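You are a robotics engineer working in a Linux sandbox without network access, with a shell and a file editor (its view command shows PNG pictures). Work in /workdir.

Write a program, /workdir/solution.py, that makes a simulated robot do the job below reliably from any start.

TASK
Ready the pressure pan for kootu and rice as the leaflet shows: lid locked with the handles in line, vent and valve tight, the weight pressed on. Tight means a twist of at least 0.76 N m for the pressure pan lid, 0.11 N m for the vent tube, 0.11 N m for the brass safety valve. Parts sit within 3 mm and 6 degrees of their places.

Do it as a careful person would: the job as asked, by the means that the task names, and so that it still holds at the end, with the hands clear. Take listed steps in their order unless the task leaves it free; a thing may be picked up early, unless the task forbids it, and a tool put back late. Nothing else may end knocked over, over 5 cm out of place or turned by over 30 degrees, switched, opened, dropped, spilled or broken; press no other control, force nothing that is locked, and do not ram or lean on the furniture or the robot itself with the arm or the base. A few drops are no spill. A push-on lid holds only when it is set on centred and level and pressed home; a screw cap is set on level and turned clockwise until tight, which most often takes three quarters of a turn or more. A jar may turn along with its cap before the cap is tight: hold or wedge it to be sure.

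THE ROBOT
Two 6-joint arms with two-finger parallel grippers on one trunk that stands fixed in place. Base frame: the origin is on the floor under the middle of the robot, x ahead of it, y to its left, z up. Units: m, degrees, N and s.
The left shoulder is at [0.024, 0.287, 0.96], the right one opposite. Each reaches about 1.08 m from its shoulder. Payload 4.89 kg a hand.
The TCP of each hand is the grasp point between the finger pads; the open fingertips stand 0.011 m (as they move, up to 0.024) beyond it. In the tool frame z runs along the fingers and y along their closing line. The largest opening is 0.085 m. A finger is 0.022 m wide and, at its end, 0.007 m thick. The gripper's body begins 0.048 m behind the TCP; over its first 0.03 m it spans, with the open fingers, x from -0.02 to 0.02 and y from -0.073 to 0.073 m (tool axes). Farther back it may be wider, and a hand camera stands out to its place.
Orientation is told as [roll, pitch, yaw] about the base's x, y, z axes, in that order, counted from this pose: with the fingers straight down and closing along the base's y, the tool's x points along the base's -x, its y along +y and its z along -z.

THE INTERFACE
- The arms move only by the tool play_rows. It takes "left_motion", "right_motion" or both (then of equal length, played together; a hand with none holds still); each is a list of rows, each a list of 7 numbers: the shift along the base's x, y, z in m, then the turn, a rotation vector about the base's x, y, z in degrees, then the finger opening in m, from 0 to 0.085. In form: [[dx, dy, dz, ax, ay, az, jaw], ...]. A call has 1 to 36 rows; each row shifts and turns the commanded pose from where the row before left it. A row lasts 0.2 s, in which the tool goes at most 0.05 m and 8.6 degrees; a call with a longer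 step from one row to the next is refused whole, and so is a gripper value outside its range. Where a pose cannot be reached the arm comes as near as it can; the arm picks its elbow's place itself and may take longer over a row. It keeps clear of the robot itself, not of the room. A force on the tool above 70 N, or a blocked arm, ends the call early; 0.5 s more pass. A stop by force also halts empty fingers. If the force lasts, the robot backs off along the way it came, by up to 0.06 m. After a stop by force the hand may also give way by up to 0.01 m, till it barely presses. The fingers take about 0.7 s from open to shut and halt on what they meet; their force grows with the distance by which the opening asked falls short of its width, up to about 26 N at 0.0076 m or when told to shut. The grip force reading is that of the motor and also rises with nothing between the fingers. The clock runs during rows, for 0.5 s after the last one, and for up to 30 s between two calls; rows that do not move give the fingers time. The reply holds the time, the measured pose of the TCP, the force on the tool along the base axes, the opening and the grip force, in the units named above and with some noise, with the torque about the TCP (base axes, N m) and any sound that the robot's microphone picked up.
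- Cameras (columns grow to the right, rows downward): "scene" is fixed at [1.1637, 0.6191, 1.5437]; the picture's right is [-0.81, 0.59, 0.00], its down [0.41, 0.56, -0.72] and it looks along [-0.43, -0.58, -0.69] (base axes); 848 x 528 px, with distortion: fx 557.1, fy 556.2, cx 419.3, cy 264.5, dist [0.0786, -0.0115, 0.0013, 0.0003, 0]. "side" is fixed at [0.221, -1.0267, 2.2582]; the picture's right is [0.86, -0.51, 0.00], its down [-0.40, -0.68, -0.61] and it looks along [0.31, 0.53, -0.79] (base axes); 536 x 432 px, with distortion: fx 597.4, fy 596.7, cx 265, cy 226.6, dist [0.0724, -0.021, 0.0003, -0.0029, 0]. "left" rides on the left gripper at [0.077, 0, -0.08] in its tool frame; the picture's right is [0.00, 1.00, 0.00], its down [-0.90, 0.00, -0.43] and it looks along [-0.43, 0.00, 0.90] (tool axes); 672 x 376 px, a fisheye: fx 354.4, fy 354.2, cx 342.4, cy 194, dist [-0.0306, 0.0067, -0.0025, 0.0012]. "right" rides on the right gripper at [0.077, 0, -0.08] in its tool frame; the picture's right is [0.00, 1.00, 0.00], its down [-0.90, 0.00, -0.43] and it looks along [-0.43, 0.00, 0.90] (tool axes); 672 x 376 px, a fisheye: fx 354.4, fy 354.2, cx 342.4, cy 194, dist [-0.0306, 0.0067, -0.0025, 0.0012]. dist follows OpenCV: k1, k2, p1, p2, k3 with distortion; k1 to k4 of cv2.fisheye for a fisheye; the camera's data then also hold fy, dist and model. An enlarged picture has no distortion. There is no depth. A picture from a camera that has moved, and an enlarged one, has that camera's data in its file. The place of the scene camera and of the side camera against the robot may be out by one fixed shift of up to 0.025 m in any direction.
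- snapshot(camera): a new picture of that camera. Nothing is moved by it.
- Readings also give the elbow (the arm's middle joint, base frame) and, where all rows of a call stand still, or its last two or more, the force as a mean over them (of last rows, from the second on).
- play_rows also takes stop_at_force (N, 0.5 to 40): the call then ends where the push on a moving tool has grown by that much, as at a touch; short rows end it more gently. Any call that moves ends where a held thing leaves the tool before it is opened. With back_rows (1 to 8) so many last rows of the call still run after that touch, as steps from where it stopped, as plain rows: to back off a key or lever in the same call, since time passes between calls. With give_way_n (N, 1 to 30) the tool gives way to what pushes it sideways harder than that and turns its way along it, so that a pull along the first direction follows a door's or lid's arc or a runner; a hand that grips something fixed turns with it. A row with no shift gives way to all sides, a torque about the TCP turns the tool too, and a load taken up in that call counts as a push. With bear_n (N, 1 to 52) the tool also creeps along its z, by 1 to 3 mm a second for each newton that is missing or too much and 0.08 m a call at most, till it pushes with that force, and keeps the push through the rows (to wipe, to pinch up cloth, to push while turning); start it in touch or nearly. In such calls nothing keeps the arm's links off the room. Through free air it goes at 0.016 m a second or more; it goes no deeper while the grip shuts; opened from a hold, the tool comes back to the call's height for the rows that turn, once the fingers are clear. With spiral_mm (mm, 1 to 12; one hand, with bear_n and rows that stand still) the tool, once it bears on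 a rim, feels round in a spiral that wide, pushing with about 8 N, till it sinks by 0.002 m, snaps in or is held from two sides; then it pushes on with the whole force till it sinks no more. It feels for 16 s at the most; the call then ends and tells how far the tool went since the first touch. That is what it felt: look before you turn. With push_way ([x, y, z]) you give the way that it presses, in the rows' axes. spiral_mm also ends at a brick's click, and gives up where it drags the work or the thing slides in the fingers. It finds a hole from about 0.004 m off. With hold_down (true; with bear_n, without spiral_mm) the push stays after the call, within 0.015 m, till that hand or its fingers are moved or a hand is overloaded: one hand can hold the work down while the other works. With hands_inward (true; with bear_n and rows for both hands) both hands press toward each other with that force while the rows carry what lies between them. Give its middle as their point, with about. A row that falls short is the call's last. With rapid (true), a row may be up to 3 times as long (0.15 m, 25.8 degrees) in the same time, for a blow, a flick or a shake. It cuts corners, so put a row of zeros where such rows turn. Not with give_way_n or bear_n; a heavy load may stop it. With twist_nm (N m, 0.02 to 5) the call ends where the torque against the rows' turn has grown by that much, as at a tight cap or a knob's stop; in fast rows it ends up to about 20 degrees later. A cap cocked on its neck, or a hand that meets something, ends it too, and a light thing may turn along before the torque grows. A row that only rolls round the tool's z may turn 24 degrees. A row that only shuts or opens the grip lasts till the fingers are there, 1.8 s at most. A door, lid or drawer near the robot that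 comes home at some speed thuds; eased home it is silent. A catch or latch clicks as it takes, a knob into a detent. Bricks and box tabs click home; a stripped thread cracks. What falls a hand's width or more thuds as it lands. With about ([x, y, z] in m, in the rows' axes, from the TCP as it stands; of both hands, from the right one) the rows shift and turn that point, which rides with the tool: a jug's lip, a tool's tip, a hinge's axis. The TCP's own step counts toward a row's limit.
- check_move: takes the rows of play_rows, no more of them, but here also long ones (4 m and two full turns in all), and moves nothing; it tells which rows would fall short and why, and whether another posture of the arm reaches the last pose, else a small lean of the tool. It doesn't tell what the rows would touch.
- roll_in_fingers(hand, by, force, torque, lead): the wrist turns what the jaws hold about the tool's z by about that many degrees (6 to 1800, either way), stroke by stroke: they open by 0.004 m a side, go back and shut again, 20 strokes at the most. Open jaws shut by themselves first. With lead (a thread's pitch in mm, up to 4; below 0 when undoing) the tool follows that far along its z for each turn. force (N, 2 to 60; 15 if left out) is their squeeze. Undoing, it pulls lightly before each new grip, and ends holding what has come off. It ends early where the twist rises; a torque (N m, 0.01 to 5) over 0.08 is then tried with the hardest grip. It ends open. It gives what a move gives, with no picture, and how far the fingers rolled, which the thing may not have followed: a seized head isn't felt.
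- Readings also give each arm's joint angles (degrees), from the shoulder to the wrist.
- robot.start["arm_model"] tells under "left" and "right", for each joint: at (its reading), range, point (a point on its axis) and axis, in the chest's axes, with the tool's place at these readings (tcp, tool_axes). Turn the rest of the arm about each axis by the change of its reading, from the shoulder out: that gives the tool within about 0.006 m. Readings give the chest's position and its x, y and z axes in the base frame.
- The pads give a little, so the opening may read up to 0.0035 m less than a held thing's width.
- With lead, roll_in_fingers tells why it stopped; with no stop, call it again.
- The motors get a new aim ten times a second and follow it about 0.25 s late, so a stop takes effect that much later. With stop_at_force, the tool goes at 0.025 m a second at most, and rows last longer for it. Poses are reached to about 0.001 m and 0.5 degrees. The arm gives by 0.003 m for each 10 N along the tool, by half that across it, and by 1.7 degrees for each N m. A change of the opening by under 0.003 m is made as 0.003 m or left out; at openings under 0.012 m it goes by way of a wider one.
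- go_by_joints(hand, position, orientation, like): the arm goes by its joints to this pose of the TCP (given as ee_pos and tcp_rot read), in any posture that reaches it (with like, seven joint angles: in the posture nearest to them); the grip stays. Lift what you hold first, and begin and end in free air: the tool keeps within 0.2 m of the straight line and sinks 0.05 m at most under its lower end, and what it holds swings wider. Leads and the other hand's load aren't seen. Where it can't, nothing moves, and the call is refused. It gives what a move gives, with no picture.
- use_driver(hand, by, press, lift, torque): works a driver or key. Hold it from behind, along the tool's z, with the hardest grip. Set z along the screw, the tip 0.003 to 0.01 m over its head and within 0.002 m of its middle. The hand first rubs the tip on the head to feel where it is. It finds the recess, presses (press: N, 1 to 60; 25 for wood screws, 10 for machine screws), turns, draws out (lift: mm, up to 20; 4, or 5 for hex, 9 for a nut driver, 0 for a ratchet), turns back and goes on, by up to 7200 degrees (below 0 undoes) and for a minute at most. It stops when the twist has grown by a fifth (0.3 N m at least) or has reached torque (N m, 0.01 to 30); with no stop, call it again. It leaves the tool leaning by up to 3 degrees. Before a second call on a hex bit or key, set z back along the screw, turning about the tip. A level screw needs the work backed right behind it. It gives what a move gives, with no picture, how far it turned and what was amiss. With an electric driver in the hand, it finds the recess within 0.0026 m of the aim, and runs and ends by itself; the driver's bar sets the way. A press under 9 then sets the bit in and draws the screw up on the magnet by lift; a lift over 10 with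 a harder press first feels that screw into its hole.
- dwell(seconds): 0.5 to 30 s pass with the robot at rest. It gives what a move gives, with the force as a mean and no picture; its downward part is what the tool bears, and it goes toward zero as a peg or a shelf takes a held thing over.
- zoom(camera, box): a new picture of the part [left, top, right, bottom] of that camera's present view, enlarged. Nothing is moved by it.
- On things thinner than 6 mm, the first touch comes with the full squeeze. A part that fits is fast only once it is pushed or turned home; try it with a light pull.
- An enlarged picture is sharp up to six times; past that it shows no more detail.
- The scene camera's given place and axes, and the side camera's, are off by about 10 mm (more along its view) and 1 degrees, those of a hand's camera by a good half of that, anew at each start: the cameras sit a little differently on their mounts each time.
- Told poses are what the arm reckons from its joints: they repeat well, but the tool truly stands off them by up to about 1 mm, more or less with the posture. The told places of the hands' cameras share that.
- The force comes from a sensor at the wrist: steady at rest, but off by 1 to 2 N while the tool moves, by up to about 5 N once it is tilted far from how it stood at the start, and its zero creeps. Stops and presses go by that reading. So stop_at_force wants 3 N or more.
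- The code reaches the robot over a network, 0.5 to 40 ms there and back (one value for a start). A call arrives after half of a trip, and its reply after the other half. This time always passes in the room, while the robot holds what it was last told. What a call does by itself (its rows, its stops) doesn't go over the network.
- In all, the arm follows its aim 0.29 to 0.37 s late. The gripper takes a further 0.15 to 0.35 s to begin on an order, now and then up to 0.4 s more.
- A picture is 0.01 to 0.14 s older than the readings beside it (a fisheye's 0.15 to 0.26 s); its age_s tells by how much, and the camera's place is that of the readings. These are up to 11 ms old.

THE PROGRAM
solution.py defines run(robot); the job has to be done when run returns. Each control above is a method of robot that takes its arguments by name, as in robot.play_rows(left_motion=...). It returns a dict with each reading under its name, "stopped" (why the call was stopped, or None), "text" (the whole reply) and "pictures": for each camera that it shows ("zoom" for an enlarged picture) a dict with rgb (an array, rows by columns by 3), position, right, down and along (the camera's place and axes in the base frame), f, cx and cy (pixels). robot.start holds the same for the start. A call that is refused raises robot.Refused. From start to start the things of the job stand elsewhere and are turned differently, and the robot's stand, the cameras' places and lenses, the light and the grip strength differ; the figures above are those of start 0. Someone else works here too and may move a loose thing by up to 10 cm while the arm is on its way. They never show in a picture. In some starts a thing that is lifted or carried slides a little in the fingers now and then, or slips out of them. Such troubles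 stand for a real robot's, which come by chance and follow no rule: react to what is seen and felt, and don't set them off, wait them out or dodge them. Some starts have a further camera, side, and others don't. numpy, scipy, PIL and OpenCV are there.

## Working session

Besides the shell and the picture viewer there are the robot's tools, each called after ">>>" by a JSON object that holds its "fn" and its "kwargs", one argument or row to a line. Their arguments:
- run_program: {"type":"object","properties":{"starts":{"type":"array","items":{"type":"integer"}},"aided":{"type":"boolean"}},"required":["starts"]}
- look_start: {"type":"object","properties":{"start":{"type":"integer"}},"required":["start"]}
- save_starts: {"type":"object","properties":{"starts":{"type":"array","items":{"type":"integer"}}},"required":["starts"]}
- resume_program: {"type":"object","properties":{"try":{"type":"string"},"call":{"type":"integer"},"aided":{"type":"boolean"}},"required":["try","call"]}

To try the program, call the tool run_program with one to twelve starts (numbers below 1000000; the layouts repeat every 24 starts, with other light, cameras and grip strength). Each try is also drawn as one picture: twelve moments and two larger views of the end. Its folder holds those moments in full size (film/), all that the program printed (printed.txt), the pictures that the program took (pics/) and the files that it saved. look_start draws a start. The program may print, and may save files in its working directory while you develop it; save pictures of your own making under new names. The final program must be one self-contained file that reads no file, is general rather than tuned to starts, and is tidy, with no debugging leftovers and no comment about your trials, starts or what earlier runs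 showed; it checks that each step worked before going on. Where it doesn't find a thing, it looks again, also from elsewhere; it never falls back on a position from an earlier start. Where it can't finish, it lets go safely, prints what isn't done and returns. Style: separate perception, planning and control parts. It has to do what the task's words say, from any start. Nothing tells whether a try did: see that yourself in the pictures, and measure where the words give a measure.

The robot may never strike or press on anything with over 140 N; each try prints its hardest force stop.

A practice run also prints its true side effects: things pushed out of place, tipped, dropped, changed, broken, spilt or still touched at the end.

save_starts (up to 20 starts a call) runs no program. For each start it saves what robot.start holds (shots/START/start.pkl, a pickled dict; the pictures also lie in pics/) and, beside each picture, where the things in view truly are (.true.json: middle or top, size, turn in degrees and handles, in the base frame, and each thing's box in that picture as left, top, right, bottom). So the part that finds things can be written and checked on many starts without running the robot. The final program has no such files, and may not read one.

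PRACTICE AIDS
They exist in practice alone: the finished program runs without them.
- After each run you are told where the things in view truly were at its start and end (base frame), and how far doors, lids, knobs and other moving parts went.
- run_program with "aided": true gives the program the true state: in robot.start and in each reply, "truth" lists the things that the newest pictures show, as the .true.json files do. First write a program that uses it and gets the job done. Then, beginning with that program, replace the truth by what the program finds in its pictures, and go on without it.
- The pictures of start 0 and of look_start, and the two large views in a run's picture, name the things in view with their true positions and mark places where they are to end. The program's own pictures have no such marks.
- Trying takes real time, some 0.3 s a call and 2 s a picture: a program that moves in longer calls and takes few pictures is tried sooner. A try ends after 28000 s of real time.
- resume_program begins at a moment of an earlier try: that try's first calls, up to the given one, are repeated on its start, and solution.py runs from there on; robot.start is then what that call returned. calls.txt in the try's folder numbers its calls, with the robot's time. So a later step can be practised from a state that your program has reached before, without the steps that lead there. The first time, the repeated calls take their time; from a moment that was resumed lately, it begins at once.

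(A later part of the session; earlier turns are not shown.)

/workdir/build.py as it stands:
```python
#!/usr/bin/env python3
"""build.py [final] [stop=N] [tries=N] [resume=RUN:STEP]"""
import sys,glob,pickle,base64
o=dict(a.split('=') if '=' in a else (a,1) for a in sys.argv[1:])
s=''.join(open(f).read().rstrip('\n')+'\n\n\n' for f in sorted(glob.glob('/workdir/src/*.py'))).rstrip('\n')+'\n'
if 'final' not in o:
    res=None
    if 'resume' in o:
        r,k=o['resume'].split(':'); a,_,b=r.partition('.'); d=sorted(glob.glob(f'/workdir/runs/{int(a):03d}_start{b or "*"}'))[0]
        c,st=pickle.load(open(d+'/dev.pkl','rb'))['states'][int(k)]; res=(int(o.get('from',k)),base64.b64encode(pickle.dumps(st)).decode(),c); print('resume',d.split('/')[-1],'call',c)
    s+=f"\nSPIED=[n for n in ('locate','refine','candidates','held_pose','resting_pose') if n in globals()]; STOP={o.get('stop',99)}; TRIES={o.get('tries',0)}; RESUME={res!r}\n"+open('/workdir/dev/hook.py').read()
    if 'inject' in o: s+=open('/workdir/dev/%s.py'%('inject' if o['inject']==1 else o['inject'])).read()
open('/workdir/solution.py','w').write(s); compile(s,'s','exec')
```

```bash
cd /workdir && cp src/* src_049/; for d in runs/0[234]*; do grep -h -o -E 'Trouble: the .* (slipped out|has slid)' $d/log.txt 2>/dev/null | sort -u | sed "s/^/${d##*start} /"; done | sort -u | cut -d' ' -f2- | sort | uniq -c; ls runs | grep -E '^0[234]' | sed 's/.*start//' | sort -u | wc -l
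```

```text
      1 Trouble: the black washer has slid
      2 Trouble: the cabbage pan has slid
      7 Trouble: the cabbage pan slipped out
      9 Trouble: the cover slipped out
     14 Trouble: the lid slipped out
      1 Trouble: the red washer slipped out
      1 Trouble: the rice pan has slid
      2 Trouble: the rice pan slipped out
      1 Trouble: the safety valve has slid
      1 Trouble: the safety valve slipped out
      2 Trouble: the trivet has slid
      8 Trouble: the trivet slipped out
      2 Trouble: the weight slipped out
102
3:7 red washer centre stud, 8 vent tube, 9 black washer on off-centre stud, 10 brass valve, 11 weight on the vent tube.
4-Table z .74, trays z .744. Right tray: trivet/rice/cabbage/cover; left tray: lid + row (weight, valve, black, vent, red; 70mm apart).
5-Pan axis = truth centre - .0678*handle dir; lid axis = truth centre - .0645*handle dir. Pan axis x .82-.93, y -.11...+.11; handle toward robot.
6-Pan: h .112, inner r .084, rim r .0895, 6 lugs r .0965 (lug -16..+10 deg from handle). handle x .09-.232, half w .024@.104 .0185@.125 .015@.165, z .08-.108
7-Trivet: disc r .079 top +.006, holes r .016/.033/.050 (6/12/18), strips at r~.07, h .1
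8-Lid: r .101; boss1 (0,0) z .036 r .012, stud r .004 top .0495; boss2 (-.05,0) z .0355 r .0135 stud r .005 top .048
9- handle x .08-.23 half w .024@.10 .018@.124 .0145@.16; z .005-.032
--
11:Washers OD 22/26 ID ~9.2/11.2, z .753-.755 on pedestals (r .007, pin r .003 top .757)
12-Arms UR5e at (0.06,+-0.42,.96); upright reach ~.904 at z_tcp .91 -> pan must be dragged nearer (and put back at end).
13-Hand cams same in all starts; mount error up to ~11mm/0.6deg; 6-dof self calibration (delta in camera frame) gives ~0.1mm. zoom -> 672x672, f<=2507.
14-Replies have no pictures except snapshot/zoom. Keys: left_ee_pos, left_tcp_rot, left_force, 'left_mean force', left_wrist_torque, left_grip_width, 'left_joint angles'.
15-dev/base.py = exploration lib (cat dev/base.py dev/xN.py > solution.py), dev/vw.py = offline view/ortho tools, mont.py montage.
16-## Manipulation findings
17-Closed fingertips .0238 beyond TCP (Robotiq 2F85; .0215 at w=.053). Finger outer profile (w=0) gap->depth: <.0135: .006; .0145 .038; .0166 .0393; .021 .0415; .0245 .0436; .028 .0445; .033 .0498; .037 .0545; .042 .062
--
35-
36-## Build (context 2)
```

```bash
cd /workdir && grep -l -E 'washer slipped|weight slipped' runs/0*/log.txt; ls dev; for d in $(grep -l 'washer slipped' runs/0*/log.txt | head -2); do grep -B3 -A14 -m1 'washer slipped' $d | grep -v candid | cut -c1-200; done
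```

```text
runs/022_start18/log.txt
runs/024_start70/log.txt
runs/035_start112/log.txt
base.py
cal1.py
cal2.py
calL.npy
calR.npy
drop.py
ed.py
exp.py
held.py
hook.py
inj2.py
inj3.py
inj4.py
inject.py
margins.py
moved.py
off.py
peek.py
refit.py
rz.py
st.py
st2.py
st3.py
st4.py
st5.py
st6.py
t1.py
tab.py
vw.py
x1.py
x2.py
x3.py
x4.py
x5.py
x6.py
x7.py
x_depth.py
[321 637s] L go<pick  [668.8 445.8 797.2] [-0.1 -0.1 44.7] w22.0 F [-0.2 -0.5  0. ] T [0.08, -0.07, 0.01]  => RED_WASHER[669. 446. 778.] y-90 t0
[322 639s] L lower_to<pick {'stop_at_force': 4} [669.  445.8 781.9] [-0.1 -0.1 44.7] w22.0 F [ 0.6 -0.7  0.3] T [0.07, 0.07, 0.03]  => CABBAGE[779. -10. 791.] y-93 t0 RED_WASHER[669. 446. 763.] y-90 t
[323 640s] L open<pick  [669.  445.8 781.9] [-0.1 -0.1 44.7] w35.7 F [ 0.7 -0.6  0.4] T [0.06, 0.08, 0.03]  => RED_WASHER[669. 445. 744.] y-90 t0 LID[777.4 -10.4 845. ] y177 t0
[323 640s] !!! Trouble: the red washer slipped out of the fingers.
[324 642s] L go<rise  [668.8 445.8 821.8] [-0.1 -0.1 44.7] w35.7 F [ 1.  -0.4 -0.6] T [0.04, 0.16, 0.0]   
[325 646s] L go<move  [814.4  41.3 973.6] [ 0.4 -0.1 55. ] w85.1 F [ 0.4 -0.1 -0. ] T [-0.04, 0.04, -0.01]   
[326 646s]    #22 locate VENT_STUD 018_zoom [777.9  -9.4 882.3] y178.0 t0.0 e0.96 c1.00 dg [-0.9  0.1 -0.5]  0.2s
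[327 649s] L go<move  [770.8 -19.8 947.1] [-0.1 -0.1 55. ] w85.1 F [ 0.7 -0.3  0. ] T [-0.02, 0.12, 0.03]   
[328 649s]    #23 refine VENT_STUD 019_zoom [778.   -9.5 884.1] y178.0 t0.1 e0.83 c1.00 dg [ 0.1 -0.   1.3]  0.1s
[328 649s]    #24 refine VENT_STUD 019_zoom [777.8  -9.8 884.8] y178.0 t0.0 e0.83 c1.00 dg [-0.1 -0.3 -1. ]  0.0s
[328 649s]    #25 refine VENT_STUD 019_zoom [777.8  -9.7 887.1] y178.0 t0.0 e0.53 c1.00 dg [-0.1 -0.3 -1.7]  0.0s
[329 653s] L go<move  [729.  462.4 838.5] [-0.2  0.  15.2] w85.1 F [ 0.8 -0.6  0.1] T [0.01, 0.06, 0.02]   
[330 653s]    #26 resting_pose RED_WASHER 020_zoom [669.7 445.  744.5] y15.0 t0.0 e0.99 c0.95 dg [ 0.8 -0.7 -8.5] err [ 0.7 -0.   0.5] 0.0 0.3s
[331 656s] L go<move  [669.4 444.3 785.9] [ 0.1  0.3 15.2] w36.4 F [ 1.2 -0.3  0.4] T [0.06, 0.22, 0.02]   
[332 656s]    #27 refine RED_WASHER 021_zoom [669.6 445.  745.7] y15.0 t0.0 e0.97 c0.95 dg [-0.1 -0.   1.2] err [ 0.6 -0.   1.7] -0.0 0.1s
[332 656s]    #28 locate RED_WASHER 021_zoom [669.2 444.9 746.3] y15.0 t0.1 e0.96 c0.95 dg [-0.4 -0.1  0.6] err [ 0.2 -0.1  2.3] -0.0 0.1s
[333 657s] L lower_to<grasp {'stop_at_force': 4.0} [670.2 445.5 772.8] [ 0.1  0.3 15.2] w36.4 F [ 0.5 -0.9  1. ] T [0.12, 0.07, 0.03]   
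[334 660s] L lower_to<touch_down {'stop_at_force': 3} [670.5 445.7 766.9] [ 0.1  0.2 15.2] w36.4 F [-0.1 -0.7  2.6] T [0.08, 0.08, -0.02]   
```

```bash
cd /workdir && for d in runs/02[1-3]_start18; do echo $d; grep -A60 -m1 -E 'washer slipped|STEP' $d/log.txt | grep -v -e candid -e '#' -e 'go<move' | cut -c1-230 | tail -32; done; cat dev/exp.py dev/inj2.py dev/inj3.py dev/inj4.py | head -80; grep -A12 -m1 'weight slipped' runs/024_start70/log.txt runs/035_start112/log.txt -h | grep -e resting -e '!!!' | cut -c1-160;  grep -B1 -m1 -h 'slipped out' runs/04[13]*/log.txt | grep -v '^--' | cut -c1-110
```

```text
runs/021_start18
[0 0s] ==== STEP 0 the right hand's camera checked
[17 41s]    CAL [-5.7 -3.2  2.9] [0.79, -0.12, -0.21] [ 653.5 -233.3  744.2] misfit 0.21
[17 41s] ==== STEP 1 the pan drawn within reach
[26 62s] R lower_to<hold_pan {'stop_at_force': 6} [597.8 -10.3 834.8] [  0.9 -70.   -2.8] w59.8 F [-1.7  1.3 -0.5] T [-0.14, -0.14, -0.19]   
[27 64s] R shut<hold_pan  [597.8 -10.3 834.8] [  0.8 -70.   -2.7] w31.5 F [-1.7  0.8  0.1] T [-0.25, 0.06, -0.41]  => PAN[825.6 -18.3 740. ] y178 t0
[28 66s] R go<slide_pan  [552.8  -1.3 834.8] [  0.6 -69.9  -2.8] w31.5 F [1.  0.2 0.4] T [-0.17, -0.14, -0.31]  => PAN[780.6 -10.3 740. ] y178 t0
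[29 68s] R open<slide_pan  [552.8  -1.3 834.7] [  0.6 -69.9  -2.8] w60.5 F [-0.9  0.7 -0.4] T [-0.12, -0.15, -0.14]   
[30 69s] R go<slide_pan  [552.6  -1.3 924.5] [  0.6 -69.9  -2.8] w60.5 F [-1.9  1.1 -0.6] T [-0.16, -0.17, -0.18]   
[32 73s] ==== STEP 2 the trivet in the pan
[37 83s] R lower_to<grasp {'stop_at_force': 4.0} [ 652.6 -168.6  854. ] [ -0.3   0.2 -89. ] w39.9 F [0.2 0.  0.8] T [-0.01, 0.07, 0.0]   
[38 85s] R shut<grasp  [ 652.6 -168.6  854.1] [ -0.2   0.2 -89. ] w22.0 F [0.1 0.1 0.6] T [-0.05, 0.13, -0.01]   
[39 86s] R go<rise  [ 652.7 -168.2  878.5] [ -0.3   0.3 -89. ] w22.0 F [ 0.  -0.2 -1. ] T [0.07, 0.06, -0.01]  => TRIVET[ 653. -233.  768.] y-89 t0
[40 88s] R go<pick  [ 612.7 -168.5  879. ] [ -0.3   0.  -89. ] w22.0 F [ 0.4 -0.1 -0.5] T [0.08, 0.12, -0.02]  => TRIVET[ 613. -234.  769.] y-89 t0
[41 91s] R lower_to<pick {'stop_at_force': 4} [ 612.8 -168.2  861.6] [ -0.4   0.  -89. ] w22.0 F [ 0.3  0.1 -0.4] T [0.05, 0.07, 0.02] {'stopped': 'touch'} => TRIVET[ 613. -233.  752.] y-89 t1
[42 92s] R open<pick  [ 612.9 -168.2  861.6] [ -0.3   0.  -89. ] w40.3 F [ 0.3 -0.   0.5] T [0.0, 0.04, 0.01]  => TRIVET[ 614. -232.  749.] y-87 t4
[42 92s] !!! Trouble: the trivet slipped out of the fingers.
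[43 94s] R go<rise  [ 612.5 -168.5  901.5] [ -0.3   0.  -89. ] w40.3 F [0.1 0.1 0.3] T [-0.01, 0.06, -0.02]   
runs/022_start18
[183 393s] !!! Trouble: the lid slipped out of the fingers.
[184 395s] L go<rise  [799.  466.2 851.3] [ 0.1  0.1 -0.5] w75.2 F [ 1.2 -0.1 -0.4] T [0.03, 0.17, -0.01]   
[191 413s] L lower_to<grasp {'stop_at_force': 4.0} [799.8 465.7 808.5] [ 2.6  0.5 -0.5] w75.2 F [0.5 0.3 0.1] T [-0.04, 0.08, 0.02]   
[192 415s] L shut<grasp  [799.6 465.3 808.6] [ 2.6  0.5 -0.4] w58.4 F [0.5 0.2 0.3] T [-0.15, 0.09, -0.07]   
[193 416s] L go<rise  [799.4 465.9 833.3] [ 2.7  0.3 -0.4] w58.4 F [ 0.4 -0.2 -4.8] T [0.24, 0.09, 0.01]  => LID[799.  442.5 770. ] y-90 t3
[196 425s] L go<set_down  [804.   -0.  924.9] [  0.1   0.8 -63.2] w58.4 F [ 1.  -0.4 -3.8] T [0.17, -0.09, 0.01]  => LID[781.   -9.7 866. ] y-152 t1
[197 426s] L lower_to<set_down {'stop_at_force': 5.0} [804.1   0.3 911.1] [  0.1   0.8 -63.2] w58.4 F [ 1.  -0.4 -3.7] T [0.15, -0.07, 0.0]  => LID[781.   -9.7 852. ] y-152 t1
[198 428s] L lower_to<set_down {'stop_at_force': 4.0} [803.5  -0.2 904. ] [ -0.2   0.8 -63.2] w58.4 F [ 2.2 -0.3 -3.8] T [0.01, 0.25, 0.06] {'stopped': 'touch'} => COVER[782. -11. 830.] y-92 t0 LID[780.  -10.7 845. ] y-152 t0
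[199 431s] L swivel<put_lid {'bear_n': 10} [805.   -4.3 903.8] [ -0.1   0.6 -73.1] w58.4 F [-1.1  0.9  5.8] T [-0.05, 0.31, 0.24]  => LID[780.3 -10.1 845. ] y-162 t0
[200 433s] L open<leave  [805.   -4.4 903.8] [ -0.2   0.6 -73.2] w72.1 F [ 0.1  0.  -0.4] T [-0.01, 0.03, 0.01]   
[201 434s] L go<rise  [804.7  -4.5 928.6] [ -0.2   0.6 -73.2] w72.1 F [ 0.8 -0.  -0.1] T [0.02, 0.13, -0.01]   
[202 436s] L go<rise  [804.9  -4.5 934.4] [ -0.2   0.6 -73.2] w72.1 F [ 0.6 -0.3 -0.5] T [0.01, 0.08, -0.01]   
[204 440s] ==== STEP 9 the lid locked
[206 447s] L lower_to<turn_lid {'stop_at_force': 4.0} [690.  -39.5 882.6] [-0.2  0.1 17.9] w61.9 F [0.9 0.5 0.1] T [-0.07, 0.12, 0.01]  => PAN[779.5 -10.5 740. ] y177 t0
[207 448s] L turn_lid<lock_lid  [690.  -39.5 882.8] [-0.2  0.1 17.9] w61.9 F [0.8 0.3 0. ] T [-0.04, 0.13, 0.01]  => COVER[781. -12. 830.] y-92 t0
[208 450s] L shut<turn_lid  [690.  -39.6 882.8] [ 0.   0.1 17.9] w50.0 F [1.  0.2 0.2] T [0.05, 0.2, -0.01]   
[209 453s] L swivel<turn_lid  [701.7 -63.5 882.7] [ 0.2 -0.1 34.4] w50.0 F [0.9 0.5 0.3] T [0.0, 0.17, 0.08]  => CABBAGE[781. -11. 791.] y-93 t0 COVER[781. -11. 830.] y-92 t0 LID[780.5  -9.9 845. ] y-146 t0
[210 455s] L swivel<turn_lid  [700.4 -61.4 882.6] [ 0.  0. 33.] w50.0 F [ 0.3 -1.3 -0.7] T [0.35, 0.25, 0.02]  => LID[780.7 -10.8 845. ] y-148 t0
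[211 456s] L swivel<turn_lid  [698.6 -59.3 882.5] [-0.1 -0.1 31.2] w50.0 F [ 0.8 -1.   0.8] T [0.24, 0.24, 0.03]  => LID[779.3 -10.8 844. ] y-149 t0
[212 457s] L swivel<turn_lid  [697.5 -56.3 882.8] [ 0.2  0.  29.4] w50.0 F [ 0.4 -1.7  0. ] T [0.27, 0.26, 0.02]  => LID[780.4 -10.7 845. ] y-151 t0
[213 459s] L swivel<turn_lid  [695.3 -53.9 882.6] [ 0.1  0.  27.5] w50.0 F [ 0.8 -1.5 -0.1] T [0.34, 0.19, -0.08]  => LID[779.5 -10.7 845. ] y-153 t0
[214 460s] L swivel<turn_lid  [694.4 -51.  882.5] [ 0.2 -0.2 25.7] w50.0 F [ 0.7 -0.6  0.5] T [0.19, 0.24, 0.03]  => LID[780.5 -10.7 845. ] y-155 t0
[215 462s] L swivel<turn_lid  [693.  -48.  882.6] [ 0.   0.  23.8] w50.0 F [ 0.6 -1.2 -0.8] T [0.22, 0.24, -0.03]  => LID[780.4 -10.8 845. ] y-157 t0
[216 463s] L swivel<turn_lid  [692.  -45.8 882.6] [ 0.2  0.  22.3] w50.0 F [ 0.7 -1.3  0.3] T [0.32, 0.16, -0.06]  => LID[779.8  -9.8 845. ] y-158 t0
[217 464s] L swivel<turn_lid  [691.2 -42.8 882.5] [ 0.2  0.  20.2] w50.0 F [ 0.2 -1.6  1. ] T [0.24, 0.19, -0.05]  => LID[779.6  -9.9 845. ] y-160 t0
[218 466s] L swivel<turn_lid  [689.9 -40.5 882.5] [ 0.   0.  18.7] w50.0 F [ 1.7  0.2 -0.2] T [0.45, 0.27, 0.01]  => LID[780.3 -11.1 845. ] y-162 t0
[219 467s] L swivel<turn_lid  [688.9 -37.6 882.3] [ 0.1  0.  16.9] w50.0 F [ 0.8 -0.6 -0.1] T [0.38, 0.25, -0.02]  => LID[780.  -11.2 845. ] y-164 t0
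[220 469s] L swivel<turn_lid  [688.1 -34.4 882.5] [ 0.   0.1 14.8] w50.0 F [ 1.2 -1.7  0. ] T [0.0, 0.02, 0.05]  => LID[779.6 -11.4 845. ] y-166 t0
[221 470s] L swivel<turn_lid  [687.4 -32.  882.1] [ 0.   0.  13.1] w50.0 F [-1.4 -1.9 -0.3] T [0.38, 0.27, 0.06]  => LID[779.8 -10.5 845. ] y-167 t0
[222 472s] L swivel<turn_lid  [687.1 -29.  882.2] [ 0.   0.  11.3] w50.0 F [ 0.1 -2.6  0.6] T [0.44, 0.38, 0.12]  => LID[779.3 -10.7 845. ] y-169 t0
[223 473s] L swivel<turn_lid  [686.4 -26.5 882.3] [0.  0.  9.8] w50.0 F [-0.6 -1.8  0.4] T [-0.36, 0.03, 0.03]  => LID[779.5  -9.8 845. ] y-170 t0
[224 474s] L swivel<turn_lid  [686.1 -23.4 882. ] [0.  0.  7.8] w50.0 F [-0.  -3.2 -0.4] T [-0.09, 0.08, -0.03]  => LID[779.9 -10.  845. ] y-172 t0
runs/023_start18

def run(robot):
    h = Hand(robot, 'left'); h.jaw = 0.036
    h.pose0 = h.pose
    for push in (12, 25, 40):
        h.go(h.pose0.raised(0.02))
        r = robot.snapshot(camera='left'); t = [x for x in r['truth'] if x['name'] == 'red washer'][0]
        h.jaw = 0.03
        h.go(Pose([*t['centre'][:2], .772], h.pose0.R))
        h.rest(5, bear_n=push); z = h.pose.p[2]
        h.jaw = 0.0185; h.rest(6, bear_n=push)
        _print(push, t['centre'], z, h.pose.p[2], h.width, h.force)
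        h.rise(0.02); _print(h.width, [x['centre'] for x in robot.snapshot(camera='left')['truth'] if x['name'] == 'red washer'])
        h.go(h.pose.at_height(.77)); h.open(0.036)
_miss = Job.miss_in_pan
CNT = Counter()
def miss_in_pan(self, shape):
    m = _miss(self, shape); CNT[shape] += 1; log('MISS', KEY[shape], round(m, 2))
    forced = self.known[PAN].p[1] > 0.035
    return max(m, 0.8) if shape in NESTING and CNT[shape] == 1 and forced else m
Job.miss_in_pan = miss_in_pan
def probe(self, *_):
    h = self.right; grip = GRIPS[COVER]; lying = self.known[COVER]; seat = self.seat_in_pan(COVER)
    pose = levelled(COVER, lying @ level_pose([0, 0, 0], seat.yaw - lying.yaw))
    self.move(h, (pose @ grip.tool).at_height(TABLE_Z + 0.16), grip.release)
    self.grasp(h, COVER, pose); z0 = h.pose.p[2]
    def st(): return '%.1f/%.1f/%d,%d,%d' % (h.pose.p[2] * 1e3 - 860, h.force[2], D.truth[COVER]['foot_top_z'][0] * 1e3 - 829.9, D.truth[COVER]['centre'][2] * 1e3 - 840.9, D.truth[CABBAGE]['centre'][2] * 1e3 - 812.9)
    for push in (1.5, 3, 5, 8, 14, 25, 45):
        out = [st()]
        h.rest(7, bear_n=push); out.append(st())
        h.open(grip.release); h.rest(3); out += ['open', st()]
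        h.jaw = 0; h.rest(3)
        for i in range(7):
            h.play([vec(0, 0, .0012, 0, 0, 0)] + [np.zeros(6)] * 2); out.append(st())
        h.lower_to(z0 + .001, 3, .001); h.open(grip.release); h.rest(3); out += ['free', st()]; h.jaw = 0; h.rest(3)
        log('PUSH', push, *out, h.heard)
    h.open(grip.release); h.rise(.03)
Job.get_ready = probe

# ---------------------------------------------------------------- DEV: trivet set off the middle on purpose
_sd, _miss = Job.set_down, Job.miss_in_pan
def set_down(self, hand, seat, *a):
    if hand.holds is TRIVET:
        k = int(self.known[PAN].p[1] * 1e4) % 360
        seat = seat.shifted(turn_z(k) @ vec(0.0032, 0, 0))
    _sd(self, hand, seat, *a)
def miss_in_pan(self, shape):
    log('   STACK', {KEY[k]: v.p * 1000 for k, v in self.stack.items()}, _miss(self, shape))
    return 0 if shape is TRIVET else _miss(self, shape)
Job.set_down, Job.miss_in_pan = set_down, miss_in_pan
[320 805s] !!! Trouble: the weight slipped out of the fingers.
[324 811s]    #151 resting_pose WEIGHT 091_zoom [733.7 136.  743.9] y-75.0 t0.1 e0.87 c0.95 dg [-1.4  0.5 -0.1] err [-1.3  0.  -0.1] 0.0 0.3s
[331 850s] !!! Trouble: the weight slipped out of the fingers.
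[335 855s]    #161 resting_pose WEIGHT 095_zoom [735.5 174.4 743.9] y-60.0 t0.0 e0.92 c0.95 dg [-0.9  0.3 -0.1] err [-0.5 -0.6 -0.1] 0.0 0.3s
[161 368s] L go<move  [897.7 364.6 910.9] [ 0.1 -0.4 -1.2] w0.0 F [ 0.  -0.1  0.6] T [0.01, -0.03, 0.01] {'sto
[161 368s] !!! Trouble: the lid slipped out of the fingers.
[93 225s] R go<rise  [ 940.  -363.9  821.8] [ 0.  -0.1  0.4] w0.0 F [-0.1  0.5 -0.5] T [-0.12, 0.0, 0.0] {'sto
[93 225s] !!! Trouble: the cabbage pan slipped out of the fingers.
[46 110s] R go<move  [ 764.3 -126.7  994. ] [  0.   -0.1 -76.8] w0.0 F [ 0.5 -0.5  0.5] T [0.07, 0.05, 0.01] {
[46 110s] !!! Trouble: the trivet slipped out of the fingers.
[172 379s] L go<move  [797.1 404.7 902.9] [-0.3  0.2 -0.2] w6.4 F [ 0.7  0.6 -0.5] T [-0.1, 0.09, -0.02] {'sto
[172 379s] !!! Trouble: the lid slipped out of the fingers.
[97 222s] R go<move  [ 865.9 -301.3  906.1] [ 0.1 -0.1 -0.1] w0.0 F [-0.3  0.4 -0.3] T [-0.06, -0.06, 0.01] {'
[97 222s] !!! Trouble: the cover slipped out of the fingers.
[88 206s] R go<move  [828.9 -89.2 953. ] [-0.1 -0.1 -1. ] w0.0 F [-1.4  0.8 -0.2] T [-0.11, -0.21, 0.01] {'sto
[88 206s] !!! Trouble: the cabbage pan slipped out of the fingers.
[86 203s] R go<move  [ 915.8 -324.7  954.9] [ 0.1 -0.1 -0.1] w0.0 F [0.1 0.1 0.2] T [0.01, 0.02, -0.01] {'stop
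[86 203s] !!! Trouble: the cabbage pan slipped out of the fingers.grep: runs/023_start18/log.txt: No such file or directory
```

```bash
cd /workdir && ./build.py final && (python3 -m pyflakes solution.py 2>&1 | head; awk 'length>112{print FILENAME": "FNR": "length}' solution.py; wc solution.py); ./build.py
```

```text
python3.13: No module named pyflakes
solution.py: 364: 113
solution.py: 367: 114
solution.py: 1888: 114
 1890 10411 90650 solution.py
```

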